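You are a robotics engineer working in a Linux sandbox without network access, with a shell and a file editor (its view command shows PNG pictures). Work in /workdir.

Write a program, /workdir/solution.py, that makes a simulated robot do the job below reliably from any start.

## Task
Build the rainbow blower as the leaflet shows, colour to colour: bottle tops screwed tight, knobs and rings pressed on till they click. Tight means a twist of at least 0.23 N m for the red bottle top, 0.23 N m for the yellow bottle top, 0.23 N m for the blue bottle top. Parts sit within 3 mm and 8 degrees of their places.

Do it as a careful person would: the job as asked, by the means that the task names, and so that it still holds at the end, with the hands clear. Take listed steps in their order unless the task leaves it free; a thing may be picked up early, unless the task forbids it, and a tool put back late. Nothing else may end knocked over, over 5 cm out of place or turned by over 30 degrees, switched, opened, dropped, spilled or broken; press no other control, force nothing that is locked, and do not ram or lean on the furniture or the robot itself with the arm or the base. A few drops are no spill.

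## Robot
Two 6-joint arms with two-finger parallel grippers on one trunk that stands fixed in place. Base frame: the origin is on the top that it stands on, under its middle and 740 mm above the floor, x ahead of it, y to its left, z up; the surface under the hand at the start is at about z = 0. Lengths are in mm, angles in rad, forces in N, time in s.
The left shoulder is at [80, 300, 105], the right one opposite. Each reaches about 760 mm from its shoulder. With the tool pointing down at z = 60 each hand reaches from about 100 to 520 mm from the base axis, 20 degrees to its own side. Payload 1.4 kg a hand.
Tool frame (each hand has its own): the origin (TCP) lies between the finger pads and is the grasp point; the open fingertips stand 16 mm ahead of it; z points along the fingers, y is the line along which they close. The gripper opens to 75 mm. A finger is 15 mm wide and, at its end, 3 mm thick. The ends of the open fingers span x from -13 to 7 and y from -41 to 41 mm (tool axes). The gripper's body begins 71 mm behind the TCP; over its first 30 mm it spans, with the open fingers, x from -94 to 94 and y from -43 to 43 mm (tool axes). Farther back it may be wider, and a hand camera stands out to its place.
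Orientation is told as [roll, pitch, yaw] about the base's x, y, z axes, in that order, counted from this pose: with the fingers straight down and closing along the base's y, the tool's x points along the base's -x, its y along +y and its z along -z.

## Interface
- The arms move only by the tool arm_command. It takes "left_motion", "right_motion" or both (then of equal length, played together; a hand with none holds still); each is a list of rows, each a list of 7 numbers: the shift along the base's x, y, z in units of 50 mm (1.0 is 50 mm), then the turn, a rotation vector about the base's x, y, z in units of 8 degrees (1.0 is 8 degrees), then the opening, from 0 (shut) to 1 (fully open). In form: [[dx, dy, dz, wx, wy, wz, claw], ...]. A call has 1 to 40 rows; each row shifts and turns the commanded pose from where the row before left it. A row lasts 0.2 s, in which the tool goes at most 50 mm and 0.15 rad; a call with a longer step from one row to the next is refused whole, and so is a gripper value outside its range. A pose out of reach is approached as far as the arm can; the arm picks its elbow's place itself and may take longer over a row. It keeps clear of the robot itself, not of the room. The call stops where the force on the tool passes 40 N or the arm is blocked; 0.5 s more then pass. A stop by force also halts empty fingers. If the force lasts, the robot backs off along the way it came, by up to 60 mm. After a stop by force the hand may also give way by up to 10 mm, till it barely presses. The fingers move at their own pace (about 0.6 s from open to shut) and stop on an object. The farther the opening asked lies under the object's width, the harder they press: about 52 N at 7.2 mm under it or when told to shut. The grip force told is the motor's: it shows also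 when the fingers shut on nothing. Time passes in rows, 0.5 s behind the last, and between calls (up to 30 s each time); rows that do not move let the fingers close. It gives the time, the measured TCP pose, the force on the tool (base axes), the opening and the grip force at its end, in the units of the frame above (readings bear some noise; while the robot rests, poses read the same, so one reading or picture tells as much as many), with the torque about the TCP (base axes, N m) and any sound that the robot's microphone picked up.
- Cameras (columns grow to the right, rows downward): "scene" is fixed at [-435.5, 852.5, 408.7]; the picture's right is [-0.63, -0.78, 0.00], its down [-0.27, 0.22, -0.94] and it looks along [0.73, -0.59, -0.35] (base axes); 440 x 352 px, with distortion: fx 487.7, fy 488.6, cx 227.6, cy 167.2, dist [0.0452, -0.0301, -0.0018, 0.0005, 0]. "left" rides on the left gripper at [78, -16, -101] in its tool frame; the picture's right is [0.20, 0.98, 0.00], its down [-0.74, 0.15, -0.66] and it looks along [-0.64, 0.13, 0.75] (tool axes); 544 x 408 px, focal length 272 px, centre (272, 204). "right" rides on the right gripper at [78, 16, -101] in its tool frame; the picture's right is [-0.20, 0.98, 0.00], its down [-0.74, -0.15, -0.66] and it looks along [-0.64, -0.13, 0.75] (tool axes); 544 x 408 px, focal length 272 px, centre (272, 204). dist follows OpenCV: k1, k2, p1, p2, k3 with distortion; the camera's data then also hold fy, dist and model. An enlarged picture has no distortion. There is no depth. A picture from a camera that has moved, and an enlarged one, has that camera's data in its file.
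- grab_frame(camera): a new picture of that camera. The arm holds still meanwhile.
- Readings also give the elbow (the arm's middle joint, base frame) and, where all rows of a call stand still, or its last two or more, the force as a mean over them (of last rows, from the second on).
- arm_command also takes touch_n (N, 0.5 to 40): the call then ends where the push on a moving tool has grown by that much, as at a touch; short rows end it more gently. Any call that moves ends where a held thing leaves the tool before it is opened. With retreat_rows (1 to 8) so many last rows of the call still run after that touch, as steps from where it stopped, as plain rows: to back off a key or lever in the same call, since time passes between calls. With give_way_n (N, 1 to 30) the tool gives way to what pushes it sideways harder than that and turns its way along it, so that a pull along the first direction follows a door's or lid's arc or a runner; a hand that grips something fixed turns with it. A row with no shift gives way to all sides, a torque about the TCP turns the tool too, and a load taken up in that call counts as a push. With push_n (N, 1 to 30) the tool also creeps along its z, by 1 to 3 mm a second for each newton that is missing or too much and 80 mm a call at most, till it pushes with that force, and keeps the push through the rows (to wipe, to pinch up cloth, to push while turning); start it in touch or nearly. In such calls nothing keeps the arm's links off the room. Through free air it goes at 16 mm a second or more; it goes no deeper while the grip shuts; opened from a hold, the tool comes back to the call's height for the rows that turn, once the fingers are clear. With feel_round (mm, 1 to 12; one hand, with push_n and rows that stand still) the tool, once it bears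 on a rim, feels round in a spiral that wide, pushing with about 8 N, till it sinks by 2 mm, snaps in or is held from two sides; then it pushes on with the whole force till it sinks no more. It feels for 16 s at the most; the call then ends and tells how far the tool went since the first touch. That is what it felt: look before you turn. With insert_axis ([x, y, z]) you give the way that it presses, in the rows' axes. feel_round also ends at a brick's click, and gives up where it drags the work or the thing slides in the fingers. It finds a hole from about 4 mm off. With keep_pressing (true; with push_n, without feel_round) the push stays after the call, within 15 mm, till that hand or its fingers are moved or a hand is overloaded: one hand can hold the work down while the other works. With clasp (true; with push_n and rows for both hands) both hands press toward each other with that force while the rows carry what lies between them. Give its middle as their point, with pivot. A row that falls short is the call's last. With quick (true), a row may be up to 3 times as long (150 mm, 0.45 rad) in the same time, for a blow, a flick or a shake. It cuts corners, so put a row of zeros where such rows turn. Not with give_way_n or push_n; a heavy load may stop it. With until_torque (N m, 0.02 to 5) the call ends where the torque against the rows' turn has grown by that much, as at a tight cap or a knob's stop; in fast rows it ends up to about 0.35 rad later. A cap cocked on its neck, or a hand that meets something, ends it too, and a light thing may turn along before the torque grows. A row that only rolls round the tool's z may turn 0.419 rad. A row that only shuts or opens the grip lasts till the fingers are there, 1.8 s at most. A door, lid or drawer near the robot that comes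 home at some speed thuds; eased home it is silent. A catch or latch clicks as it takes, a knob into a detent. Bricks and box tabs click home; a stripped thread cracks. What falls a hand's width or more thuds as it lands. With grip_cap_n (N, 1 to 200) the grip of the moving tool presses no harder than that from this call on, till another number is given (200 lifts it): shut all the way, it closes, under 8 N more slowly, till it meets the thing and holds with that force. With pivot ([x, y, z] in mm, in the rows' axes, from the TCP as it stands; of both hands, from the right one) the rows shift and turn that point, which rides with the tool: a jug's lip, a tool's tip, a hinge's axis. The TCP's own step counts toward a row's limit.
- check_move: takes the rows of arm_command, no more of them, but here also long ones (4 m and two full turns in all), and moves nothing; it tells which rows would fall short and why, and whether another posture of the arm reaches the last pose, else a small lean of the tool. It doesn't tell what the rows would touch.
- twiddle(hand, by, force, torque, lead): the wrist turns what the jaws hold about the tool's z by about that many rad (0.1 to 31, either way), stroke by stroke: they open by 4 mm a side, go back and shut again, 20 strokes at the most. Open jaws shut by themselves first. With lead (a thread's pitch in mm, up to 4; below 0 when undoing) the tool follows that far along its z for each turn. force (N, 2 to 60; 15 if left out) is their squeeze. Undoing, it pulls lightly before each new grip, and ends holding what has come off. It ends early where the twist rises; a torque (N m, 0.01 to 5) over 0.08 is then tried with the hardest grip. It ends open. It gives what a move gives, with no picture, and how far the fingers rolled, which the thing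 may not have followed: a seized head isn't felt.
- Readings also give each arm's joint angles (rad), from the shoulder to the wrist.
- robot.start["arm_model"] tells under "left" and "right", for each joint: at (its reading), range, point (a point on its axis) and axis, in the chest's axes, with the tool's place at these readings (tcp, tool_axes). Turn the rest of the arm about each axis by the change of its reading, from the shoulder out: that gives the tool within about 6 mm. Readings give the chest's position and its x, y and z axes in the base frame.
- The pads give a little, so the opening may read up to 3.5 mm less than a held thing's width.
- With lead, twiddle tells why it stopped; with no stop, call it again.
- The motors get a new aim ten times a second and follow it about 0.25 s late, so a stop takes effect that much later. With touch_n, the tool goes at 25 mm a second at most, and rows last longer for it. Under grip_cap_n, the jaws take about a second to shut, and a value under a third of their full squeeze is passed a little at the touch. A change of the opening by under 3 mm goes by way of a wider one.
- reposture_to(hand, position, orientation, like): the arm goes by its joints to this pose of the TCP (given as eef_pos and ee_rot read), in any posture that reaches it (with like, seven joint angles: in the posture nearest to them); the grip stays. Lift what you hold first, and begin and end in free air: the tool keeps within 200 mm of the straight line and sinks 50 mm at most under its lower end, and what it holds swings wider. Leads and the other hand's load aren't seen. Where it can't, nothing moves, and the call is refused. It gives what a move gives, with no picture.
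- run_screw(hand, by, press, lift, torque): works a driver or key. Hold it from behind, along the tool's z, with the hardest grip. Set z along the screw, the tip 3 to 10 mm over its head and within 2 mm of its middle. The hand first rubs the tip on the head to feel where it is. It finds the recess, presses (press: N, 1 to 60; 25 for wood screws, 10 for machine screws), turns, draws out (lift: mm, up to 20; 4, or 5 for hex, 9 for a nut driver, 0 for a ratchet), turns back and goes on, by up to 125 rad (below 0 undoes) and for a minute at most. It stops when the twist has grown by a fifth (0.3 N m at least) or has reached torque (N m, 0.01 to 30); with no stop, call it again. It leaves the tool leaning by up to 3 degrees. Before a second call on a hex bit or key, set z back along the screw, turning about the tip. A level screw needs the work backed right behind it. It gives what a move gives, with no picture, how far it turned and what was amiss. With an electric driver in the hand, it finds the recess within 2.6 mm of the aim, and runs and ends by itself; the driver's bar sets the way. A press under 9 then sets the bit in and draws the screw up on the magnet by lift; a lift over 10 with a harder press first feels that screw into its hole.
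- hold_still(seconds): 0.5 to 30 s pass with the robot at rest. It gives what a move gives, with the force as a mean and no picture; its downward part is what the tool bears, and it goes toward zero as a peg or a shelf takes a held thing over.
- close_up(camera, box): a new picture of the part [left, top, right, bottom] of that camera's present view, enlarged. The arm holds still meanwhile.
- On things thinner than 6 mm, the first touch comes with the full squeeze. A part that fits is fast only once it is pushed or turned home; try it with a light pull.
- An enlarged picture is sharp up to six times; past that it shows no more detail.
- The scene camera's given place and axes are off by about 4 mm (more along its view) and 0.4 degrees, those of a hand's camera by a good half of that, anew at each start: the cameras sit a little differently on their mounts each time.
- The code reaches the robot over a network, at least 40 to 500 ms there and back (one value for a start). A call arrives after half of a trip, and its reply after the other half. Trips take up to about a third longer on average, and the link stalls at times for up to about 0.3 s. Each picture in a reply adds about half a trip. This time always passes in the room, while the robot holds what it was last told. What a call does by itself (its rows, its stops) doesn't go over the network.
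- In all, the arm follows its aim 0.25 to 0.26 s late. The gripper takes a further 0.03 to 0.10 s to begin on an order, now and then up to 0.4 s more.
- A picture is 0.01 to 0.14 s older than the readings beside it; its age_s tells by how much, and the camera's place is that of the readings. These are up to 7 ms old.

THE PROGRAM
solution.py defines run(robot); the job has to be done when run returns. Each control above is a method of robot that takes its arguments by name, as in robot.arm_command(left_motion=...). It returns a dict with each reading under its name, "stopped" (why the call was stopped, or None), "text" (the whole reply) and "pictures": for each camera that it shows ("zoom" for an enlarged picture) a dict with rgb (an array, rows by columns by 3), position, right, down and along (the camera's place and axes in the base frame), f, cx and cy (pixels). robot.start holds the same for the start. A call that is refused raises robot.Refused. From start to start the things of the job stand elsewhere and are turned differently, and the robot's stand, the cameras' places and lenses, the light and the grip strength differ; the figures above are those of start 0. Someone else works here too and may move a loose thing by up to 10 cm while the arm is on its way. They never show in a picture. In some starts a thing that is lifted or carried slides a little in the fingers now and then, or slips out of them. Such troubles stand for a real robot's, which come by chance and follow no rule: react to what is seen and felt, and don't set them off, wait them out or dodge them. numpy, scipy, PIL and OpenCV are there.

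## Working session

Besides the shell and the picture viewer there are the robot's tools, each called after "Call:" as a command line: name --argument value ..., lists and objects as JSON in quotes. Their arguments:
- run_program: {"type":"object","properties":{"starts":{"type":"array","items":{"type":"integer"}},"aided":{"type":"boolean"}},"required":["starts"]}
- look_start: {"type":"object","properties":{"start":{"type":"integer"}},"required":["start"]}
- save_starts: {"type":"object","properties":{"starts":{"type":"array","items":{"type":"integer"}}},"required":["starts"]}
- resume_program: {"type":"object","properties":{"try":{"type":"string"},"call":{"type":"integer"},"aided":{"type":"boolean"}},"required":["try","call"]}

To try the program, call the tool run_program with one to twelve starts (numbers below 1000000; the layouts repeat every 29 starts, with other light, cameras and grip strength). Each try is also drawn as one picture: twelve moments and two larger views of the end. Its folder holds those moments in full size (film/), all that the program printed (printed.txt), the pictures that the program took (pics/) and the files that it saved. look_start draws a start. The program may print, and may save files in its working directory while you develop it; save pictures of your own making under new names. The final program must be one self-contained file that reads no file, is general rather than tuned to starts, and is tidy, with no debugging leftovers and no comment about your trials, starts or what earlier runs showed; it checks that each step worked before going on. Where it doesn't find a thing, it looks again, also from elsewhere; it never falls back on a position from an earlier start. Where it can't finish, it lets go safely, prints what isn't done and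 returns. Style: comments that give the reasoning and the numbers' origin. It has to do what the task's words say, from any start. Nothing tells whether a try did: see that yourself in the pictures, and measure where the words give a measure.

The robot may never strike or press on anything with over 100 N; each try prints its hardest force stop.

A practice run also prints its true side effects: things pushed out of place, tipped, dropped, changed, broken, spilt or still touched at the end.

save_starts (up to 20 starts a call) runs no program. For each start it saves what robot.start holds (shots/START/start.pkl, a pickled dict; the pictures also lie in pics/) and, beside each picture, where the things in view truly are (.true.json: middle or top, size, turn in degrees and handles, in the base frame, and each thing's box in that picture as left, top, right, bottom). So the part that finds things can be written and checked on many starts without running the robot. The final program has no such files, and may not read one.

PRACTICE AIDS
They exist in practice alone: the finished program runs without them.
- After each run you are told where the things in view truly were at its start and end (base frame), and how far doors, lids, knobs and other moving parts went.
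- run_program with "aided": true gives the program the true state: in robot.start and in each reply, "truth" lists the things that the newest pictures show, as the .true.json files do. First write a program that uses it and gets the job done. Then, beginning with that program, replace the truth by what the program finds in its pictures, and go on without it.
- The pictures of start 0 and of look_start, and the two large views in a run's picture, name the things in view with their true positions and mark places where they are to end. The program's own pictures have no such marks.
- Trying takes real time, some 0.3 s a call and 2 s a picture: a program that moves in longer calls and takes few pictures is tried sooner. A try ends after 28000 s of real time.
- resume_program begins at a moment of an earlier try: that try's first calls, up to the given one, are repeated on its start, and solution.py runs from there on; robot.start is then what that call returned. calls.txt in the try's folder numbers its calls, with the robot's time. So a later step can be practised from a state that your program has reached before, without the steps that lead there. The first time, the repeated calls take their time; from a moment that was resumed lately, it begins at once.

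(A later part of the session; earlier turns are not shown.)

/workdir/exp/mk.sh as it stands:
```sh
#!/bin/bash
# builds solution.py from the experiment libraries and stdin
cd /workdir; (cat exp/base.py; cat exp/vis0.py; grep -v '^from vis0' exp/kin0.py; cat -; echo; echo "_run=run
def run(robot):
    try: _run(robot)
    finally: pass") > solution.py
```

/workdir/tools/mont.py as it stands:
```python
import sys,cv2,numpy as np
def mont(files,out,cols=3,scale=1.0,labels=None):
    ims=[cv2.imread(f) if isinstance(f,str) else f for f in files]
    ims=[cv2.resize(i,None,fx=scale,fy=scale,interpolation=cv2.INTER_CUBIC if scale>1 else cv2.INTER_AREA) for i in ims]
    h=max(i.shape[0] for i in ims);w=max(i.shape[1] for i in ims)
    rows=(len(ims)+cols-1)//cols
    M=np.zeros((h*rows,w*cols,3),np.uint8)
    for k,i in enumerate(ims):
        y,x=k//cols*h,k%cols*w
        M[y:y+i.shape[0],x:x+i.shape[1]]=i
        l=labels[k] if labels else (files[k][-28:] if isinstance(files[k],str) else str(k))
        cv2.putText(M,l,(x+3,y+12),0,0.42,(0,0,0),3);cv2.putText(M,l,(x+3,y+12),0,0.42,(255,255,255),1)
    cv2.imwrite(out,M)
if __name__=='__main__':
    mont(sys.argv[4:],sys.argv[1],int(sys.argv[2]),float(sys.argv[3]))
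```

```bash
cd /workdir && ls && wc -l src/*.py && ls runs | tail -30 && cat tools/seg.sh tools/rp.py tools/mk.sh
```

```text
exp
pics
runs
shots
solution.py
src
start0
tools
view
   109 src/00_head.py
    54 src/10_kin.py
   186 src/20_arm.py
   122 src/30_things.py
   410 src/40_vision.py
   380 src/50_world.py
   192 src/60_plan.py
   586 src/70_build.py
  2039 total
012_start12
013_start10
013_start12
013_start3
014_start10
014_start12
014_start3
015_start0
015_start10
015_start12
015_start3
016_solution.py
016_start10
016_start12
017_start15
018_start15
019_start15
020_solution.py
020_start0
020_start1
020_start11
020_start12
020_start13
020_start15
020_start19
020_start21
020_start3
020_start4
020_start6
020_start8
#!/bin/bash
# seg.sh run from to [exclude-regex]
awk -F'[][]' -v lo=$2 -v hi=$3 '{split($2,a," "); if (a[1]>=lo && a[1]<=hi) print}' /workdir/runs/$1/out.txt | grep -vE "${4:-trim|settle|turn}" | sed -E 's/^\[ *([0-9]+) +[0-9.]+\] +\.? ?/\1 /' | cut -c1-140
"""exec this; B = rerun('016_start12', N) replays the logged replies into that run's own program till call N has been answered."""
import json,pickle,cv2,sys,glob,os,numpy as np
sys.path.insert(0,'/workdir/tools')
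from mont import mont
np.set_printoptions(precision=2,suppress=True,linewidth=170)
class Stop(BaseException): pass
class Replay:
    class Refused(Exception): pass
    def __init__(s,d,N): s.d=d;s.N=N;s.start=pickle.load(open(d+'/start.pkl','rb'));s.L=[json.loads(l) for l in open(d+'/log.jsonl')];s.i=0;s.T={}
    def __getattr__(s,name):
        def call(**k):
            if s.i>=s.N: raise Stop()
            r=dict(s.L[s.i]);s.i+=1
            assert r['call']==name,(s.i,r['call'],name)
            r['pictures']={c:dict(p,rgb=cv2.imread(f"{s.d}/p{r['n']:04d}.png")[...,::-1]) for c,p in r['pics'].items()}
            return r
        return call
def rerun(run,N,src=None,loud=10**9):
    text=open(src or f'/workdir/runs/{run[:3]}_solution.py').read().split('# ---- development only')[0]
    G=globals();R=Replay('/workdir/runs/'+run,N)
    def note(*a):
        if R.i>=loud: print(R.i,'.',*[np.round(x,2).tolist() if isinstance(x,np.ndarray) else round(x,2) if isinstance(x,float) else x for x in a])
    G['note']=note;open('/tmp/rp_src.py','w').write(text)
    exec(compile(text.replace("print('STEP'","note('STEP'").replace("print('TROUBLE'","note('TROUBLE'"),'/tmp/rp_src.py','exec'),G)
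    seen=[];init=G['View'].__init__
    def keep(s,*a,**k): init(s,*a,**k);s.n=R.i;seen.append(s)
    G['View'].__init__=keep
    B=G['Builder'](R)
    try: B.build()
    except Stop: pass
    B.seen={v.n:v for v in seen};B.R=R
    return B
def draw(view,things,k=1,others=None):
    im=cv2.resize(np.uint8(np.clip(view.rgb[...,::-1],0,255)),None,fx=k,fy=k,interpolation=cv2.INTER_CUBIC)
    cv2.drawContours(im,cv2.findContours(cv2.resize(np.uint8(view.hand),None,fx=k,fy=k),cv2.RETR_LIST,cv2.CHAIN_APPROX_SIMPLE)[0],-1,(255,0,255),1)
    for t in things:
        P=outline(view,t,view.near(t,things if others is None else others))[0]
        for u in view.project(apply(t.pose,P)): cv2.circle(im,tuple(np.int32((u+.5)*k)),1,(0,255,0),-1)
    return im
def truth(R,n):
    return {(t['name'],i):t for i,t in enumerate(R.L[n-1].get('truth') or [])}
#!/bin/bash
# dev build: modules (+ optional experiment file) + logging wrapper
cd /workdir; cat src/*.py $1 tools/devwrap.py > solution.py; python3 -c "import ast;ast.parse(open('solution.py').read())"; wc -l solution.py
```

```bash
cd /workdir && cat src/00_head.py src/10_kin.py src/20_arm.py src/30_things.py
```

```text
"""Builds the rainbow blower: knobs, check valves, bottle tops, terry pads, clamp rings.

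The joint readings put a hand several millimetres and degrees beside its true place, while the
parts fit within about one millimetre. So the program
  1. looks over the table with both hand cameras, fits a shape model to every part it sees, and
     works out each arm's reading errors from how these sightings agree (World);
  2. fetches the parts in the leaflet's order along paths checked against that map (Planner);
  3. measures the held part and its seat in one and the same picture, where the arm's errors
     cancel, joins them by feel, and looks again to confirm the result (Builder).

Lengths are in mm and angles in rad. A pose is a 4 x 4 matrix. The "hand frame" is the tool frame
turned over: origin at the TCP, z up the fingers, y along their closing line, x away from the
camera. A hand that points straight down and looks ahead therefore has the base's axes.
"""
from collections import Counter, namedtuple

import cv2
import numpy as np
from scipy.sparse.csgraph import dijkstra
from scipy.spatial.transform import Rotation

X, Y, Z = 0, 1, 2
DEG = np.pi / 180
TURNS = np.arange(0, 360, 7.5) * DEG       # once round, in the steps that the searches take
CIRCLE = np.c_[np.cos(TURNS), np.sin(TURNS), 0 * TURNS]


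class Trouble(Exception):
    """A step didn't work; the text says what was seen or felt."""


# ---------------------------------------------------------------------------------------------
# Poses
# ---------------------------------------------------------------------------------------------

def norm(v):
    return np.linalg.norm(v, axis=-1)


def unit(v):
    v = np.asarray(v, float)
    return v / np.maximum(norm(v), 1e-12)[..., None]


def shift(x=0., y=0., z=0.):
    """The pose (or stack of poses) that only shifts."""
    x, y, z = np.broadcast_arrays(x, y, z)
    pose = np.tile(np.eye(4), x.shape + (1, 1))
    pose[..., X, 3], pose[..., Y, 3], pose[..., Z, 3] = x, y, z
    return pose


def about(axis, angle):
    """The pose (or stack of poses) that only turns about X, Y or Z."""
    angle = np.asarray(angle, float)
    i, j = (axis + 1) % 3, (axis + 2) % 3
    pose = np.tile(np.eye(4), angle.shape + (1, 1))
    pose[..., i, i] = pose[..., j, j] = np.cos(angle)
    pose[..., j, i] = np.sin(angle)
    pose[..., i, j] = -np.sin(angle)
    return pose


def make_pose(axes, place):
    pose = np.eye(4)
    pose[:3, :3], pose[:3, 3] = Rotation.from_matrix(axes).as_matrix(), place
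    return pose


def inverse(pose):
    return np.linalg.inv(pose)


def apply(pose, points):
    return points @ np.swapaxes(pose[..., :3, :3], -1, -2) + (
        pose[:3, 3] if pose.ndim == 2 else pose[..., None, :3, 3])


def gap(start, end):
    """Shift and rotation vector, in the outer axes, that take one pose to another."""
    turn = Rotation.from_matrix(end[..., :3, :3] @ np.swapaxes(start[..., :3, :3], -1, -2))
    return np.concatenate([end[..., :3, 3] - start[..., :3, 3], turn.as_rotvec()], -1)


def nudge(pose, step):
    """The opposite of gap: the pose after such a shift and turn."""
    turned = Rotation.from_rotvec(step[3:]).as_matrix() @ pose[:3, :3]
    return make_pose(turned, pose[:3, 3] + step[:3])


def with_axis(pose, axis):
    """The pose after the least turn that lays its z along the axis."""
    normal = np.cross(pose[:3, Z], axis)
    angle = np.arctan2(norm(normal), pose[:3, Z] @ axis)
    return nudge(pose, np.r_[0, 0, 0, unit(normal) * angle])


def tilt(pose):
    return np.arccos(np.clip(pose[Z, Z], -1, 1))


def heading(pose):
    return np.arctan2(pose[..., Y, X], pose[..., X, X])


def wrap(angle):
    return (angle + np.pi) % (2 * np.pi) - np.pi


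# ---------------------------------------------------------------------------------------------
# The arm's geometry (link lengths and joint ranges as in robot.start["arm_model"])
# ---------------------------------------------------------------------------------------------

FOOT = {'left': np.array([60., 300., 0.]), 'right': np.array([60., -300., 0.])}
SHOULDER_OUT, SHOULDER_UP, UPPER_ARM, FOREARM, WRIST_DROP = 20., 105., 264., 252.2, 74.
FOREARM_KINK = 0.2402                     # between the elbow's reading and the forearm's line
WRIST = np.array([44., 0., 166.3])        # where the last two axes meet, in the hand frame
JOINT_LOW = np.array([-2.5, -1.536, 0.035, -1.536, -1.536, -2.059])
JOINT_HIGH = np.array([2.5, 2.059, 3.054, 1.536, 1.536, 2.059])
TOOL_TO_HAND = np.diag([-1., 1., -1., 1.])
FULL_OPENING = 75.


def links(side, q):
    """Poses of upper arm, forearm, both wrist links and hand for joint angles q[..., 6]."""
    upper = (shift(*FOOT[side]) @ about(Z, q[..., 0]) @ shift(SHOULDER_OUT, 0, SHOULDER_UP)
             @ about(Y, q[..., 1]))
    fore = upper @ shift(z=UPPER_ARM) @ about(Y, q[..., 2] - FOREARM_KINK)
    pitch = fore @ shift(z=FOREARM) @ about(Y, q[..., 3] + FOREARM_KINK - np.pi)
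    yaw = pitch @ shift(z=-WRIST_DROP) @ about(X, q[..., 4])
    return upper, fore, pitch, yaw, yaw @ about(Z, q[..., 5]) @ shift(*-WRIST)


def hand_pose(side, q):
    return links(side, q)[-1]


def joints_for(side, pose):
    """Joint angles (elbow up) for hand poses; not a number where the wrist is out of reach."""
    wrist = pose[..., :3, :3] @ WRIST + pose[..., :3, 3] - FOOT[side]
    swing = np.arctan2(wrist[..., Y], wrist[..., X])
    rest = about(Z, -swing) @ pose
    pitch = np.arctan2(rest[..., X, Z], rest[..., Z, Z])
    yaw = -np.arcsin(np.clip(rest[..., Y, Z], -1, 1))
    roll = np.arctan2(rest[..., Y, X], rest[..., Y, Y])
    out = norm(wrist[..., :2]) + WRIST_DROP * np.sin(pitch) - SHOULDER_OUT
    up = wrist[..., Z] + WRIST_DROP * np.cos(pitch) - SHOULDER_UP
    cosine = (out ** 2 + up ** 2 - UPPER_ARM ** 2 - FOREARM ** 2) / (2 * UPPER_ARM * FOREARM)
    bend = np.arccos(np.where(abs(cosine) < 1, cosine, np.nan))
    shoulder = np.arctan2(out, up) - np.arctan2(FOREARM * np.sin(bend),
                                                UPPER_ARM + FOREARM * np.cos(bend))
    elbow = bend + FOREARM_KINK
    return np.stack([swing, shoulder, elbow, pitch + np.pi - shoulder - elbow, yaw, roll], -1)


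def joint_room(q):
    """How far the tightest joint is from its limit; negative for a pose out of reach.

    A nearly straight elbow counts as a limit too, as small shifts need large turns there."""
    room = np.minimum(q - JOINT_LOW, JOINT_HIGH - q).min(-1)
    return np.nan_to_num(np.minimum(room, q[..., 2] - FOREARM_KINK - 0.3), nan=-1.)


# ---------------------------------------------------------------------------------------------
# Moving an arm
# ---------------------------------------------------------------------------------------------

# What is unknown about an arm, and its likely size: six joint offsets (most in the wrist), the sag
# of shoulder and elbow, the shift and tilt of the arm's frame, the shift and turn of the camera.
ERROR_SIZE = np.r_[np.array([0.5, 0.8, 0.8, 4, 2, 2, 0.5, 0.3]) * DEG, 1.5, 1.5, 2.5, 0.3 * DEG, 1 * DEG,
                   0.6, 0.6, 0.6, [0.25 * DEG] * 3]
HOME = np.array([0., 0.45, 1.3, 1.39, 0., 0.])    # joints near which the TCP's place reads true
# Friction keeps a joint about this far behind its command, on the side that it came from.
FRICTION_LAG = np.array([2.5, 6., 5., 3., 3., 3.]) / 1000
ROW_SHIFT, ROW_TURN, MOST_ROWS = 50., 8 * DEG, 40       # units and limit of arm_command


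def camera_pose(picture):
    return make_pose(np.array([picture[k] for k in ('right', 'down', 'along')]).T,
                     picture['position'])


class Arm:
    """One arm. Poses are true ones; joint angles are as the motors read them."""

    def __init__(self, robot, side):
        self.robot, self.side = robot, side
        model = robot.start['arm_model'][side]
        hand = make_pose(np.array(model['tool_axes']).T, model['tcp']) @ TOOL_TO_HAND
        camera = camera_pose(robot.start['pictures'][side])
        self.mount = self.told_mount = inverse(shift(z=SHOULDER_UP) @ hand) @ camera
        self.set_error(np.zeros(len(ERROR_SIZE)))
        self.held = None                   # the Thing in the fingers ...
        self.grasp = None                  # ... and its pose in the hand frame
        self.claw = 1.                     # the opening asked for, as arm_command takes it
        self.heard = ''                    # the sounds during its moves
        self.take_readings(robot.start)
        self.forget_command()

    def take_readings(self, reply):
        self.reply = reply
        axes = Rotation.from_euler('xyz', reply[self.side + '_ee_rot']).as_matrix()
        self.read = joints_for(self.side, make_pose(axes, reply[self.side + '_eef_pos']))
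        self.opening = reply[self.side + '_opening']
        self.force, self.torque = (np.array(reply[f'{self.side}_{name}']) for name in ('force', 'torque'))

    def forget_command(self):
        """After a stop, or a call that steers by itself, the robot goes on from where it is."""
        self.command = self.read.copy()
        self.ways = np.zeros(6)            # the sense in which each joint was last driven

    @staticmethod
    def true_joints(read, error):
        fore = np.sin(read[..., 1] + read[..., 2] - FOREARM_KINK)
        sag = np.stack([error[..., 6] * (np.sin(read[..., 1]) + fore - 1.4),
                        error[..., 7] * (fore - 1)], -1)
        return read + error[..., :6] + sag @ np.eye(6)[1:3]

    def true_frame(self, error):
        """The pose that takes the arm's own frame to the base frame."""
        read = hand_pose(self.side, HOME)[:3, 3] + error[..., 8:11]
        true = hand_pose(self.side, self.true_joints(HOME, error))[..., :3, 3]
        return shift(*read.T) @ about(X, error[..., 11]) @ about(Y, error[..., 12]) @ shift(*-true.T)

    def true_mount(self, error):
        return (shift(*error[..., 13:16].T) @ about(X, error[..., 16]) @ about(Y, error[..., 17])
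                @ about(Z, error[..., 18]) @ self.mount)

    def set_error(self, error):
        self.error, self.frame = error, self.true_frame(error)

    def links_at(self, read):
        return [self.frame @ link for link in links(self.side, self.true_joints(read, self.error))]

    def pose_at(self, read):
        return self.links_at(read)[-1]

    def joints_at(self, pose):
        """What the joints read when the hand truly has that pose."""
        true = joints_for(self.side, inverse(self.frame) @ pose)
        near = true - self.error[:6]
        return near + true - self.true_joints(near, self.error)

    @property
    def pose(self):
        return self.pose_at(self.read)

    def camera(self, read, error):
        return (self.true_frame(error) @ hand_pose(self.side, self.true_joints(read, error))
                @ self.true_mount(error))

    def play(self, commands, rest=0, **options):
        """Sends joint commands as rows, split where too long for one, then rest rows that stand still."""
        ends = [self.command, *commands]
        commands = [self.command] + [row for a, b in zip(ends, ends[1:]) for row in self.rows_between(a, b)]
        commands = np.array(commands + commands[-1:] * max(rest, 2 - len(commands)))
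        for first in range(0, len(commands) - 1, MOST_ROWS):
            part = commands[first:first + MOST_ROWS + 1]
            poses = hand_pose(self.side, part)
            steps = gap(poses[:-1], poses[1:]) / np.repeat([ROW_SHIFT, ROW_TURN], 3)
            rows = [step + [self.claw] for step in steps.tolist()]
            try:
                self.take_readings(self.robot.arm_command(**{self.side + '_motion': rows}, **options))
            except self.robot.Refused as refusal:
                raise Trouble(f'a move was refused: {refusal}') from refusal
            self.heard += str(self.reply.get('heard') or '')
            stop = self.reply['stopped'] or ''
            if stop or 'feel_round' in options:
                self.forget_command()
                if 'torque grew' in stop or ('feel_round' in options and 'left the tool' not in stop):
                    break
                raise Trouble(f'the {self.side} arm {stop}')
            self.command = part[-1].copy()
            for command in part:
                driven = abs(self.command - command) > FRICTION_LAG
                self.ways[driven] = np.sign(self.command - command)[driven]
        return self.reply

    def rows_between(self, start, end):
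        """Joint commands along a straight line in joint space, a safe tenth under a row's limits."""
        fine = hand_pose(self.side, np.linspace(start, end, 9))
        steps = gap(fine[:-1], fine[1:])
        count = 8 * max(norm(steps[:, :3]).max() / 45, norm(steps[:, 3:]).max() / 0.135)
        return list(np.linspace(start, end, int(count) + 2)[1:])

    def travel(self, corners):
        """A free move through corners in joint space; it ends a few millimetres off."""
        self.play(np.repeat(corners, 2, axis=0))       # a row's pause keeps each corner from being cut
        if abs(self.command - self.read).max() > 0.06:  # far beyond friction: a row has fallen short
            self.forget_command()

    def follow(self, path, rest=1, **options):
        """Takes the joints through those readings; one that turns back gets its lag on top."""
        if not np.isfinite(path).all():
            raise Trouble(f'the {self.side} arm would have to go beyond its reach')
        commands, ways, mark = [], self.ways.copy(), self.read.copy()
        for joints in path:
            driven = abs(joints - mark) > FRICTION_LAG / 2
            ways[driven], mark[driven] = np.sign(joints - mark)[driven], joints[driven]
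            commands.append(self.command + joints - self.read + (ways - self.ways) * FRICTION_LAG)
        return self.play(np.clip(commands, JOINT_LOW, JOINT_HIGH), rest, **options)

    def glide(self, pose, speed=60., rest=1, **options):
        """A straight move of the hand."""
        start, step = self.pose, gap(self.pose, pose)
        count = int(max(norm(step[:3]) / (0.2 * speed), norm(step[3:]) / 0.1)) + 1
        path = self.joints_at(np.array([nudge(start, step * k / count) for k in range(1, count + 1)]))
        return self.follow(path, rest, **options)

    def trim(self, point, aim, within):
        """Brings a point of the hand straight above or below the aim.

        Only the wrist is used: the large joints stick and slip by about 2 mm of the hand's way,
        the wrist's by a third of that, and the half degree of tilt doesn't matter."""
        trials = np.vstack([np.zeros(6), np.eye(6)[3:5] / 100])
        for _ in range(3):
            here, *there = apply(self.pose_at(self.read + trials), point[None])[:, 0, :2]
            note('trim', aim[:2] - here)
            if norm(aim[:2] - here) < within:
                break
            self.follow([self.read + np.linalg.solve((there - here).T, aim[:2] - here) @ trials[1:]])

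    def settle(self, pose, point, within, height_within=1.5):
        """Comes down to a pose, where the joints lag alike each time, and trims it for a point."""
        aim = apply(pose, point)
        for last in (False, False, False, True):
            self.glide(pose)
            miss = aim - apply(self.pose, point)
            note('settle', miss)
            if last or (abs(miss[Z]) < height_within and norm(miss[:2]) < 4):
                break
            if miss[Z] > 0:
                self.glide(shift(z=7) @ pose)
        self.trim(point, aim, within)
        if norm(aim - apply(self.pose, point)) > 3 + max(within, height_within):
            raise Trouble(f'the {self.side} hand is held up short of its aim')

    def press(self, depth):
        """Lowers the command alone; against something firm each mm adds about 0.9 N."""
        aim = self.joints_at(shift(z=-depth) @ self.pose_at(self.command))
        if not np.isfinite(aim).all():
            raise Trouble(f'the {self.side} arm would have to go beyond its reach')
        self.play(np.linspace(self.command, aim, int(abs(depth) / 5) + 2)[1:], rest=3)

    def set_fingers(self, width, **options):
        self.claw = float(np.clip(width / FULL_OPENING, 0, 1))
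        return self.play([], rest=2, **options)


# ---------------------------------------------------------------------------------------------
# The kit (sizes measured in enlarged pictures of the parts)
# ---------------------------------------------------------------------------------------------

RED, YELLOW, BLUE, WHITE = range(4)
COLOUR_NAMES = ('red', 'yellow', 'blue', 'white')
OWN, DULL, UNSURE, NOTHING = -1, -2, -3, -4     # the thing's colour; none of these; either; air

# A shape is a stack of tubes: inner radius, outer radius, foot, top, colour. Its origin is the
# middle of its foot as it stands in the leaflet. Of a bottle top only the band is drawn, the rest
# is clear; the band's inside is washed out by the plastic, and a valve's upright side mirrors the
# mat, so their colours are unsure.
SHAPES = {
    'knob': [(0, 11.35, 0.5, 15.8, OWN), (0, 11.9, 15.8, 18.2, OWN), (0, 11.2, 18.2, 19.2, OWN)],
    'valve': [(0, 13.3, 0, 2.1, UNSURE), (7.5, 13.3, 2.1, 2.3, OWN), (0, 7, 2.3, 25.7, UNSURE),
              (0, 7, 25.7, 25.9, OWN), (0, 5.6, 25.9, 27.7, OWN)],
    'bottle': [(26.3, 26.4, 54.3, 70.9, OWN), (26.1, 26.3, 54.3, 70.9, UNSURE)],
    'pad': [(0, 23, 0, 7.4, DULL), (0, 26.1, 7.4, 10.2, OWN)],
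    'ring': [(26.8, 29.4, 0.5, 2, OWN), (26.8, 30.05, 2, 19.1, OWN), (22.7, 30, 19.1, 20.1, OWN)],
    'socket': [(14.05, 18.25, 0, 12.7, OWN), (14.7, 18.3, 12.7, 13.5, OWN)],
    'spindle': [(13.3, 17.05, 0, 0.2, OWN), (0, 4, 0, 12, UNSURE)],
}
COLLAR = (12.5, 13.5, 11.6, 14.2)          # the thin coloured ring on a bottle top's neck
# The whole body as a stack of drums (radius, foot, top): what it rests on, what to keep clear of.
BODIES = {'knob': [(12, 0, 20)], 'valve': [(13.5, 0, 2.3), (7, 2.3, 28)],
          'bottle': [(14.5, 0, 24), (21, 24, 42), (26.5, 42, 84)],
          'pad': [(23, 0, 7.4), (26, 7.4, 13)], 'ring': [(30.25, 0, 21)]}
BULK = {kind: np.max(drums, axis=0)[::2] for kind, drums in BODIES.items()}     # radius and height
KINDS = tuple(BODIES)                      # in the leaflet's order
COLOURS = (RED, YELLOW, BLUE)
# The air box's origin is on the table under the yellow socket; x runs from red to blue.
BOX_TOP, SOCKET_PITCH, SPINDLE_ROW = 32., 95., -59.
BOX_MIDDLE, BOX_HALF = (0., -22., 16.), (135., 60., 16.)


def on_box(fitting, colour):
    """Where that colour's 'socket' or 'spindle' stands on the box."""
    return shift((colour - YELLOW) * SOCKET_PITCH, SPINDLE_ROW * (fitting == 'spindle'), BOX_TOP)


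def tubes_of(kind, colour, place=(0, 0, 0)):
    x, y, z = place
    return [(x, y, inner, outer, foot + z, top + z, colour if shade == OWN else shade)
            for inner, outer, foot, top, shade in SHAPES[kind]]


class Thing:
    def __init__(self, kind, colour, pose):
        self.kind, self.colour, self.pose = kind, colour, pose
        self.seat = None                   # once on the box: its pose there
        self.fast = False                  # pressed or screwed home
        if kind == 'box':
            tubes = [(x, BOX_MIDDLE[Y], 0, BOX_HALF[Y], 0, BOX_TOP - 0.3, DULL) for x in (-75, 0, 75)]
            for fitting in ('socket', 'spindle'):
                for hue in COLOURS:
                    tubes += tubes_of(fitting, hue, on_box(fitting, hue)[:3, 3])
        else:
            tubes = tubes_of(kind, colour)
        self.tubes = np.array(tubes, float)
        self.radius = (norm(self.tubes[:, :2]) + self.tubes[:, 3]).max()
        painted = self.tubes[self.tubes[:, 6] >= 0]
        self.paint_height = painted[painted[:, 3].argmax(), 4:6].mean()

    def __str__(self):
        words = {'knob': 'knob', 'valve': 'check valve', 'bottle': 'bottle top',
                 'pad': 'terry pad', 'ring': 'clamp ring', 'box': 'air box'}
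        shade = '' if self.colour in (None, WHITE) else COLOUR_NAMES[self.colour] + ' '
        return shade + words.get(self.kind, self.kind)

    def at(self, pose):
        return Thing(self.kind, self.colour, pose)

    @property
    def place(self):
        return self.pose[:3, 3]

    @property
    def paint_middle(self):
        return self.place + self.pose[:3, Z] * self.paint_height

    @property
    def middle(self):
        return self.place + self.pose[:3, Z] * BULK[self.kind][1] / 2

    @property
    def lowest(self):
        angle = tilt(self.pose)
        return self.place[Z] + min(z * np.cos(angle) - radius * np.sin(angle)
                                   for radius, *ends in BODIES[self.kind] for z in ends)

    def lying(self, angle, towards, place):
        """Its pose when tipped by that angle towards a heading, resting on a place under its middle."""
        tipped = self.at(about(Z, towards) @ about(Y, angle))
        return shift(*place - np.r_[tipped.middle[:2], tipped.lowest]) @ tipped.pose

    def meet(self, eye, rays):
        """For each ray from the eye: how far it runs to the thing (or inf), and the colour there."""
        eye, rays = (eye - self.place) @ self.pose[:3, :3], rays @ self.pose[:3, :3]
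        x, y, inner, outer, foot, top, _ = self.tubes.T[:, :, None]
        rise = np.where(abs(rays[:, Z]) < 1e-9, 1e-9, rays[:, Z])
        enter, leave = np.sort([(foot - eye[Z]) / rise, (top - eye[Z]) / rise], axis=0)
        dx, dy, flat = eye[X] - x, eye[Y] - y, rays[:, X] ** 2 + rays[:, Y] ** 2 + 1e-12
        closest = -(dx * rays[:, X] + dy * rays[:, Y]) / flat
        miss = dx ** 2 + dy ** 2 - closest ** 2 * flat
        wall, bore = (np.sqrt(np.maximum(r ** 2 - miss, 0) / flat) for r in (outer, inner))
        run = np.maximum(enter, closest - wall)
        run = np.where(abs(run - closest) < bore, closest + bore, run)
        run = np.where((wall > 0) & (run <= np.minimum(leave, closest + wall)) & (run > 0), run, np.inf)
        return run.min(0), self.tubes[run.argmin(0), 6].astype(int)


def cast(things, eye, rays):
    """For each ray: depth, colour and index of the first thing that it meets."""
    depth, colour = np.full(len(rays), np.inf), np.full(len(rays), NOTHING)
    owner = np.full(len(rays), -1)
    for index, thing in enumerate(things):
        run, shade = thing.meet(eye, rays)
        first = run < depth
        depth[first], colour[first], owner[first] = run[first], shade[first], index
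    return depth, colour, owner
```

```bash
cd /workdir && cat src/40_vision.py
```

```text
# ---------------------------------------------------------------------------------------------
# Seeing
# ---------------------------------------------------------------------------------------------

MAT_TINT = np.array([-0.22, 0.])      # log(red / green), log(blue / green) of the mat in white light
# A finger in the hand frame, slice by slice: z, its far edge in x, its thickness. The near edge is
# at x = -7.
FINGER = [(-16., 5., 2.5), (12., 31., 7.), (54., 92., 23.5), (72., 94., 23.5)]


def tints(rgb):
    logs = np.log(rgb + 6)            # the 6 keeps the grain of dark pixels from passing for colour
    return logs[..., 0] - logs[..., 1], logs[..., 2] - logs[..., 1]


def is_mat(a, b, _brightness=None):
    return (a < -0.13) & (a > -0.35) & (abs(b) < 0.12)


def mat_balance(rgb):
    """Gains that undo the light's and the camera's cast, and the mat's brightness in red."""
    a, b = tints(rgb[::4, ::4].astype(np.float32))
    mat = (a < -0.09) & (abs(b) < 0.25)
    if mat.mean() < 0.03:
        return np.ones(3, np.float32), float(np.median(rgb[..., 0]))
    cast_a, cast_b = np.clip(np.array([np.median(a[mat]), np.median(b[mat])]) - MAT_TINT, -0.15, 0.15)
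    gains = np.exp(-np.float32([cast_a, 0, cast_b]))
    return gains, float(np.median(rgb[::4, ::4, 0][mat]) * gains[0])


class View:
    """A picture of a hand camera, and where that camera truly was."""

    def __init__(self, arm, picture, whole=None):
        self.arm = arm
        self.read = joints_for(arm.side, camera_pose(picture) @ inverse(arm.told_mount))
        # An enlarged picture may show no mat, and takes its balance from the whole one.
        self.gains, self.mat = (whole.gains, whole.mat) if whole else mat_balance(picture['rgb'])
        self.rgb = picture['rgb'].astype(np.float32) * self.gains
        self.size = np.array(self.rgb.shape[1::-1])
        self.focal, self.centre = picture['f'], np.array([picture['cx'], picture['cy']]) - 0.5
        self.sightings = []
        self.opening = arm.opening
        self.locate()

    def locate(self):
        """Places the view by what is now known of the arm's errors."""
        self.pose = self.arm.camera(self.read, self.arm.error)
        self.axes, self.eye = self.pose[:3, :3], self.pose[:3, 3]
        self.hand_pose = self.arm.pose_at(self.read)
        self.hand, self.blobs = self.hand_mask(self.opening), {}

    def project(self, points):
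        local = (points - self.eye) @ self.axes
        return local[..., :2] / np.maximum(local[..., 2:], 1) * self.focal + self.centre

    def depth(self, points):
        return (points - self.eye) @ self.axes[:, Z]

    def rays(self, pixels):
        flat = (pixels - self.centre) / self.focal
        return np.concatenate([flat, np.ones(flat.shape[:-1] + (1,))], -1) @ self.axes.T

    def on_level(self, pixels, height):
        rays = self.rays(pixels)
        return self.eye + rays * ((height - self.eye[Z]) / np.minimum(rays[..., 2:], -0.02))

    def hand_mask(self, opening):
        """The pixels that the gripper may hide, with 1.2 mm to spare."""
        rail = max(40, opening / 2 + 23)
        solids = [np.array([(x, y, z) for x in (-6, 94) for y in (-rail, rail) for z in (68, 86)])]
        for way in (-1, 1):
            slices = [[(x, way * (opening / 2 + y), z) for x in (-7, far) for y in (0, thick)]
                      for z, far, thick in FINGER]
            solids += [np.array(low + high) for low, high in zip(slices[:-1], slices[1:])]
        mask = np.zeros(self.rgb.shape[:2], np.uint8)
        for solid in solids:
            grown = (solid[:, None] + 1.2 * np.vstack([np.eye(3), -np.eye(3)])).reshape(-1, 3)
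            outline = np.clip(self.project(apply(self.hand_pose, grown)), -2e4, 2e4)
            cv2.fillConvexPoly(mask, cv2.convexHull(np.int32(np.round(outline))), 1)
        return mask > 0

    def shows(self, pixels, border=0):
        """Whether pixels are inside the picture and not behind the gripper."""
        inside = ((pixels >= border) & (pixels <= self.size - 1 - border)).all(-1)
        column, row = np.moveaxis(np.int32(np.clip(np.round(pixels), 0, self.size - 1)), -1, 0)
        return inside & ~self.hand[row, column]

    def clearness(self, points):
        """From 0 to 1: how well it would show a part at each of these points."""
        shown = self.shows(self.project(points), 20) & (self.depth(points) > 50)
        return shown * np.exp(-(norm(points - self.eye) / 450) ** 4)

    def blur(self, point):
        """By how much the view may misplace a part there, for the errors left after calibration."""
        return 5 + (norm(point - self.eye) / 75) ** 2

    def sample(self, pixels):
        pixels = pixels.astype(np.float32)
        return cv2.remap(self.rgb, pixels[..., 0], pixels[..., 1], cv2.INTER_LINEAR,
                         borderMode=cv2.BORDER_REPLICATE)

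    def strength(self, rgb, colour):
        """Above 0 where pixels have that colour. The limits lie between the tints of the paints
        (red 1.2, -0.1; yellow 0.2, -1.4; blue -0.55, 0.6), the wood (0.4, -0.6) and the mat."""
        a, b = tints(rgb)
        if colour == RED:
            return a + np.minimum(b, 0) - 0.35
        if colour == YELLOW:
            return -b - 1.6 * np.maximum(a, 0) - 0.3
        if colour == BLUE:
            return b - 0.25
        neutral = 3 * np.minimum(np.minimum(a + 0.11, 0.2 - a), 0.25 - abs(b))
        return np.minimum(neutral, np.log((rgb[..., 0] + 1) / (1.05 * self.mat)))

    def on_mat(self, place, radius):
        """Whether there is mat around a place; there is none round the leaflet's drawings."""
        pixels = self.project(place * [1, 1, 0] + np.vstack([CIRCLE * (radius + 8), CIRCLE * (radius + 25)]))
        return is_mat(*tints(self.sample(pixels[None])[0, self.shows(pixels)])).sum() > 9

    def patches(self, colour):
        """The picture's connected patches of a colour, numbered from 1."""
        if colour not in self.blobs:
            mask = np.uint8((self.strength(self.rgb, colour) > 0) & ~self.hand)
            # Closing bridges glints on a bottle top and the holes in a valve's flange.
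            mask = cv2.morphologyEx(mask, cv2.MORPH_CLOSE, np.ones((3, 3), np.uint8))
            self.blobs[colour] = cv2.connectedComponents(mask)[1].astype(np.int16)
        return self.blobs[colour]

    def near(self, thing, things):
        """Those of the things that may hide this one or adjoin it in the picture."""
        def cone(item):
            to = item.place + item.pose[:3, Z] * item.tubes[:, 5].max() / 2 - self.eye
            return unit(to), np.hypot(item.radius, item.tubes[:, 5].max() / 2) / norm(to)
        way, width = cone(thing)
        return [other for other in things if other is not thing
                and norm(cone(other)[0] - way) < 1.2 * (cone(other)[1] + width)]


class Match:
    """Compares the pixels that a thing should colour in a view with those that have its colour."""

    def __init__(self, view, thing, others=()):
        self.score = self.shown = 0.
        self.numbers = self.due = self.seen = []
        corners = [(x * r, y * r, z) for r, *ends in thing.tubes[:, 3:6]
                   for x in (-1, 1) for y in (-1, 1) for z in ends]
        corners = apply(thing.pose, np.array(corners))
        if view.depth(corners).min() < 20:
            return
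        spots = view.project(corners)
        low, high = spots.min(0), spots.max(0)
        low, high, step = low - 0.15 * (high - low), high + 0.15 * (high - low), (high - low).max() / 44
        step = max(1, int(step))
        pixels = np.mgrid[int(low[0]):int(high[0]) + 1:step,
                          int(low[1]):int(high[1]) + 1:step].reshape(2, -1).T
        _, colour, owner = cast([thing, *others], view.eye, view.rays(pixels))
        due = (colour == thing.colour) & (owner == 0)
        whole = (thing.meet(view.eye, view.rays(pixels))[1] == thing.colour) if others else due
        judged = view.shows(pixels) & (colour != UNSURE) & ((colour != thing.colour) | due)
        pixels, due = pixels[judged], due[judged]
        if due.sum() < 8:
            return
        numbers = view.patches(thing.colour)[pixels[:, 1], pixels[:, 0]]
        self.numbers = np.unique(numbers[due & (numbers > 0)])
        seen = np.isin(numbers, self.numbers)
        self.score = (seen & due).sum() / (seen | due).sum()
        self.shown = due.sum() / max(1, whole.sum())
        self.due, self.seen = pixels[due], pixels[seen]


def slide_onto(view, thing, others=(), patch=None):
    """Shifts a guess on its level till its paint is centred on a patch, or on what it overlaps."""
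    match = Match(view, thing, others)
    for _ in range(3):
        patch = match.seen if patch is None else patch
        if not len(patch) or not len(match.due):
            break
        middle = thing.paint_middle
        aim = view.project(middle) + patch.mean(0) - match.due.mean(0)
        thing.pose = shift(*(view.on_level(aim, middle[Z]) - middle)) @ thing.pose
        match, patch = Match(view, thing, others), None
    return match


def outline(view, thing, others):
    """Points on the thing (in its frame) where its paint ends against something else, with the
    outward direction in the picture and the paint's colour."""
    if thing.colour == WHITE:              # its sides stand out too, by brightness if not by tint
        thing = thing.at(thing.pose)
        thing.tubes[:, 6] = WHITE
    eye = (view.eye - thing.place) @ thing.pose[:3, :3]
    points, ways, colours = [], [], []
    for x, y, inner, outer, foot, top, colour in thing.tubes[thing.tubes[:, 6] >= 0]:
        before = len(points)
        per_mm = view.focal / norm(eye - [x, y, foot]) / 3            # one point in three pixels
        for radius in {inner, outer} - {0}:
            turn = np.linspace(0, 2 * np.pi, int(np.clip(2 * np.pi * radius * per_mm, 24, 100)), False)
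            for z in (foot, top) if top - foot > 0.3 else (top,):
                points += list(np.c_[x + radius * np.cos(turn), y + radius * np.sin(turn), z + 0 * turn])
                ways += list(np.c_[-np.sin(turn), np.cos(turn), 0 * turn])
        away = np.hypot(eye[X] - x, eye[Y] - y)
        if away > outer and top - foot > 3:                           # the two sides of the wall
            for way in (-1, 1):
                turn = np.arctan2(eye[Y] - y, eye[X] - x) + way * np.arccos(outer / away)
                for z in np.linspace(foot, top, int(np.clip((top - foot) * per_mm / 2, 2, 16)) + 2)[1:-1]:
                    points.append((x + outer * np.cos(turn), y + outer * np.sin(turn), z))
                    ways.append((0, 0, 1))
        colours += [int(colour)] * (len(points) - before)
    points, ways, colours = np.array(points), np.array(ways), np.array(colours)
    placed = apply(thing.pose, points)
    pixels, depth = view.project(placed), view.depth(placed)
    normals = unit(view.project(apply(thing.pose, points + 0.05 * ways)) - pixels)[:, ::-1] * [1, -1]

    def beside(distance):
        return cast([thing, *others], view.eye, view.rays(pixels + distance * normals))

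    (_, left, left_owner), (_, right, right_owner) = beside(0.6), beside(-0.6)
    flipped = (left == colours) & (left_owner == 0)
    keep = flipped != ((right == colours) & (right_owner == 0))
    normals[flipped] *= -1
    (out_depth, outside, _), (_, inside, owner) = beside(2.5), beside(-1.5)
    keep &= (inside == colours) & (owner == 0) & (outside != colours) & (outside != UNSURE)
    keep &= (out_depth > depth - 3) & (depth > 20) & view.shows(pixels, 4)
    return points[keep], normals[keep], colours[keep]


def find_edges(view, pixels, normals, colours, reach):
    """How far along each normal the paint really ends, within reach pixels, and whether it does."""
    steps = np.arange(-reach - 1.5, reach + 1.6, 0.5)
    profile = view.sample(pixels[:, None] + steps[:, None] * normals[:, None])
    paint = np.zeros(profile.shape[:2], np.float32)
    for colour in set(colours):
        paint[colours == colour] = np.clip(view.strength(profile[colours == colour], colour), -0.3, 0.3)
    # White is bright in every channel. The running maximum from outside fills the flange's holes.
    white = np.clip(np.log((profile[colours == WHITE].min(-1) + 6) / (view.mat + 6)), -0.6, 0.7)
    paint[colours == WHITE] = np.maximum.accumulate(white[:, ::-1], axis=1)[:, ::-1]
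    drop, steps = paint[:, :-6] - paint[:, 6:], steps[3:-3]
    best = (drop * (1 - 0.5 * abs(steps) / reach)).argmax(1)
    found, offsets = drop[np.arange(len(best)), best] > 0.15, steps[best]
    # The edge lies where a blurred pixel is half paint and half background.
    steps = np.arange(-2.5, 2.51, 0.25)
    for _ in range(3):
        profile = view.sample(pixels[:, None] + (offsets[:, None] + steps)[..., None] * normals[:, None])
        dull = np.where(colours == WHITE, 0.5, 0.85)[:, None, None]     # hue counts more than shade
        profile = profile - dull * profile.mean(-1, keepdims=True)
        outside = profile[:, -3:].mean(1, keepdims=True)
        contrast = profile[:, :3].mean(1, keepdims=True) - outside
        share = ((profile - outside) * contrast).sum(-1) / ((contrast ** 2).sum(-1) + 1e-6)
        offsets = offsets + np.clip((np.clip(share, 0, 1)[:, 2:-2].mean(1) - 0.5) * 4.25, -1.2, 1.2)
    return offsets, found


class Fit:
    """Moves a thing till its outline lies on the edges in the views.

    doubt: how far the first guess may be off, in shift and turn along the base's axes.
    reaches: how far to look for the edges in each round, in pixels of a whole picture.
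    A seventh unknown is the width by which blur and glare seem to swell the paint."""

    def __init__(self, views, thing, others, doubt, reaches=(5, 3, 2)):
        guess, swell = thing.pose, 0.
        prior = np.diag(1 / np.r_[doubt, 0.3] ** 2)
        self.support, self.count, self.certainty = 0., 0, np.zeros((6, 6))
        for reach in reaches:
            edges, expected = [], 0
            for view in views:
                points, normals, colours = outline(view, thing, view.near(thing, others))
                expected += len(points)
                if len(points):
                    zoom = np.sqrt(view.focal / 272)
                    pixels = view.project(apply(thing.pose, points))
                    offsets, found = find_edges(view, pixels, normals, colours, round(reach * zoom ** 2))
                    edges.append((view, zoom, points[found], normals[found],
                                  (pixels + offsets[:, None] * normals)[found]))
            if sum(len(edge[2]) for edge in edges) < 8:
                self.support, self.count = 0., 0
                return
            for width in np.maximum(reach / np.array([2, 3.5, 5, 6.5]), 0.45):
                matrix, vector, self.count = np.zeros((7, 7)), np.zeros(7), 0
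                for view, zoom, points, normals, targets in edges:
                    placed = apply(thing.pose, points)
                    local = (placed - view.eye) @ view.axes
                    miss = ((targets - view.project(placed)) * normals).sum(1) / zoom - swell
                    slope = np.c_[normals, -(normals * local[:, :2]).sum(1) / local[:, Z]] @ view.axes.T
                    slope *= view.focal / local[:, 2:] / zoom
                    slope = np.c_[slope, np.cross(placed - thing.place, slope), np.ones(len(miss))]
                    weight = 1 / (1 + (miss / width) ** 2) ** 2 / (1.5 * width) ** 2
                    matrix += slope.T @ (slope * weight[:, None])
                    vector += slope.T @ (weight * miss)
                    self.count += int((abs(miss) < 0.8).sum())
                # Nothing shows how a round thing is turned about its own axis; that stays as it is.
                spin = np.r_[0, 0, 0, thing.pose[:3, Z], 0] * (0 if thing.kind == 'box' else 1e3)
                step = np.linalg.solve(matrix + prior + np.outer(spin, spin), vector + prior @ np.r_[gap(thing.pose, guess), -swell])
                thing.pose, swell = nudge(thing.pose, step[:6]), swell + step[6]
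            self.support = self.count / expected
        # What the edges alone say about the pose, as the inverse of a covariance.
        self.certainty = matrix[:6, :6] - np.outer(matrix[6, :6], matrix[6, :6]) / (matrix[6, 6] + prior[6, 6])


def spot_upright(view, slack, known=()):
    """All upright parts and box fittings that the view shows besides known ones, each with its Fit.

    slack: by how much the view's height over the table may be wrong."""
    found = []
    for colour in (*COLOURS, WHITE):
        patches = view.patches(colour)
        areas = np.bincount(patches.ravel())
        explained = {0, *(number for shade, number in known if shade == colour)}
        for number in np.argsort(-areas):
            if number in explained or areas[number] < 24:
                continue
            pixels = np.argwhere(patches == number)[:, ::-1]
            tried = []
            for kind in ['valve'] if colour == WHITE else set(SHAPES) - {'valve'}:
                level = BOX_TOP if kind in ('socket', 'spindle') else 0.
                thing = Thing(kind, colour, np.eye(4))
                place = view.on_level(pixels.mean(0), level + thing.paint_height)
                if norm(place - view.eye) > 620:
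                    continue
                across = np.ptp(view.on_level(pixels, level + thing.paint_height)
                                @ unit(np.cross(place - view.eye, [0, 0, 1]) + 1e-6))
                if 0.6 < across / (2 * thing.radius) < 1.45 and (level or view.on_mat(place, thing.radius)):
                    thing.pose = shift(place[X], place[Y], level)
                    tried.append((slide_onto(view, thing, patch=pixels).score, level, thing))
            fitted = []
            for score, level, thing in sorted(tried, key=lambda entry: -entry[0])[:2]:
                if score > 0.3:
                    fit = Fit([view], thing, [], [30, 30, slack / 2, slack / 600, slack / 600, 1])
                    match = Match(view, thing)
                    if (match.score > 0.58 and match.shown > 0.6 and fit.support > 0.5
                            and abs(thing.place[Z] - level) < slack + 8):
                        fitted.append((match.score + fit.support - abs(thing.place[Z] - level) / slack / 5,
                                       thing, fit, match))
            if fitted:
                _, thing, fit, match = max(fitted, key=lambda entry: entry[0])
                explained |= set(match.numbers)
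                found.append((thing, fit))
    return found


def spot_anyhow(view, part, patch, others, levels):
    """The pose of a part that lies any way round on one of these levels, and how well it suits a
    patch in a close-up: about 2 at best."""
    tried = []
    for level in levels:
        for angle in np.array([0, 30, 60, 90, 105, 140, 180]) * DEG:
            for towards in TURNS[::4] if 0 < angle < np.pi else [0]:
                guess = part.at(part.lying(angle, towards, np.array([0, 0, level])))
                middle = guess.paint_middle
                guess.pose = shift(*view.on_level(patch.mean(0), middle[Z]) - middle) @ guess.pose
                tried.append((slide_onto(view, guess, others, patch).score, level, guess))
    tried.sort(key=lambda entry: -entry[0])
    rated = []
    for _, level, guess in tried[:10] + [entry for entry in tried[10:] if tilt(entry[2].pose) == 0]:
        fit = Fit([view], guess, others, [20, 20, 10, 0.2, 0.2, 0.2], (8, 5, 3, 2, 1))
        worth = fit.support * (fit.count > 25) + Match(view, guess, others).score
        # What floats or sinks is unlikely; most things stand as they were put; and a bottle top's
        # band looks the same from both ends, but the collar tells where its neck is.
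        worth += 0.05 * (tilt(guess.pose) < 8 * DEG) - abs(guess.lowest - level) / 60
        if part.kind == 'bottle':
            guess.tubes = np.array([(0, 0, *COLLAR, part.colour)])
            worth += 0.2 * min(Match(view, guess).score, 0.5)
        rated.append((worth, guess.pose))
    rated.sort(key=lambda entry: -entry[0])
    note('anyhow', str(part), [(round(float(w), 2), round(tilt(p) / DEG), round(p[Z, 3])) for w, p in rated[:5]], rated[0][1][:3, 2:].T)
    return rated[0]


def best_cover(view, thing, poses):
    """The one of these poses that puts most of the thing's paint on pixels of its colour."""
    cover = np.zeros(len(poses))
    for x, y, inner, outer, foot, top, colour in thing.tubes[thing.tubes[:, 6] >= 0]:
        pixels = view.project(apply(poses, CIRCLE[::6] * (inner + outer) / 2 + [x, y, (foot + top) / 2]))
        column, row = np.moveaxis(np.int32(np.clip(pixels, 0, view.size - 1)), -1, 0)
        painted = view.patches(int(colour))[row, column] > 0
        cover += (view.shows(pixels) * np.where(painted, 1, -0.3)).sum(-1)
    return poses[cover.argmax()]


def find_mount(arm, views):
    """Corrects the camera's place on the gripper by where it sees the open fingertips.

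    The fingers stay put from view to view, so they are dark where every view is dark."""
    view = views[0]
    across, along = np.meshgrid(np.arange(-22, 22, 0.25), np.arange(22, -26, -0.25))
    matrix, vector = np.zeros((3, 3)), np.zeros(3)
    for way in (-1, 1):
        tip = np.array([-4.7, way * (FULL_OPENING / 2 + 1), -15.7])      # its rounded corner
        end, root = view.project(apply(view.hand_pose, np.array([tip, tip + [0, 2 * way, 20]])))
        up = unit(end - root)
        pixels = end + across[..., None] * [-up[1], up[0]] + along[..., None] * up
        levels = np.array([v.sample(pixels)[..., 1] / v.mat for v in views])
        level = levels.max(0)
        limit = (np.median(level[:20]) + np.percentile(level[-30:], 10)) / 2
        numbers = cv2.connectedComponents(np.uint8(level < limit))[1]
        finger = numbers == np.bincount(numbers[-1], numbers[-1] > 0).argmax()
        row = np.argmax(finger.sum(1) >= 10)                  # 2.5 pixels: the tip's own width
        if not 4 < row < len(finger) - 20 or finger[row + 16].sum() > 70:
            return
        ray = view.rays(pixels[row, int(np.flatnonzero(finger[row + 8]).mean())])
        ray = unit(ray @ view.hand_pose[:3, :3])
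        square = np.eye(3) - np.outer(ray, ray)
        matrix += square
        vector += square @ tip
    place = np.linalg.solve(matrix, vector)
    if norm(place - arm.mount[:3, 3]) < 12:    # five times the mount's usual error
        arm.mount = make_pose(arm.mount[:3, :3], place)
```

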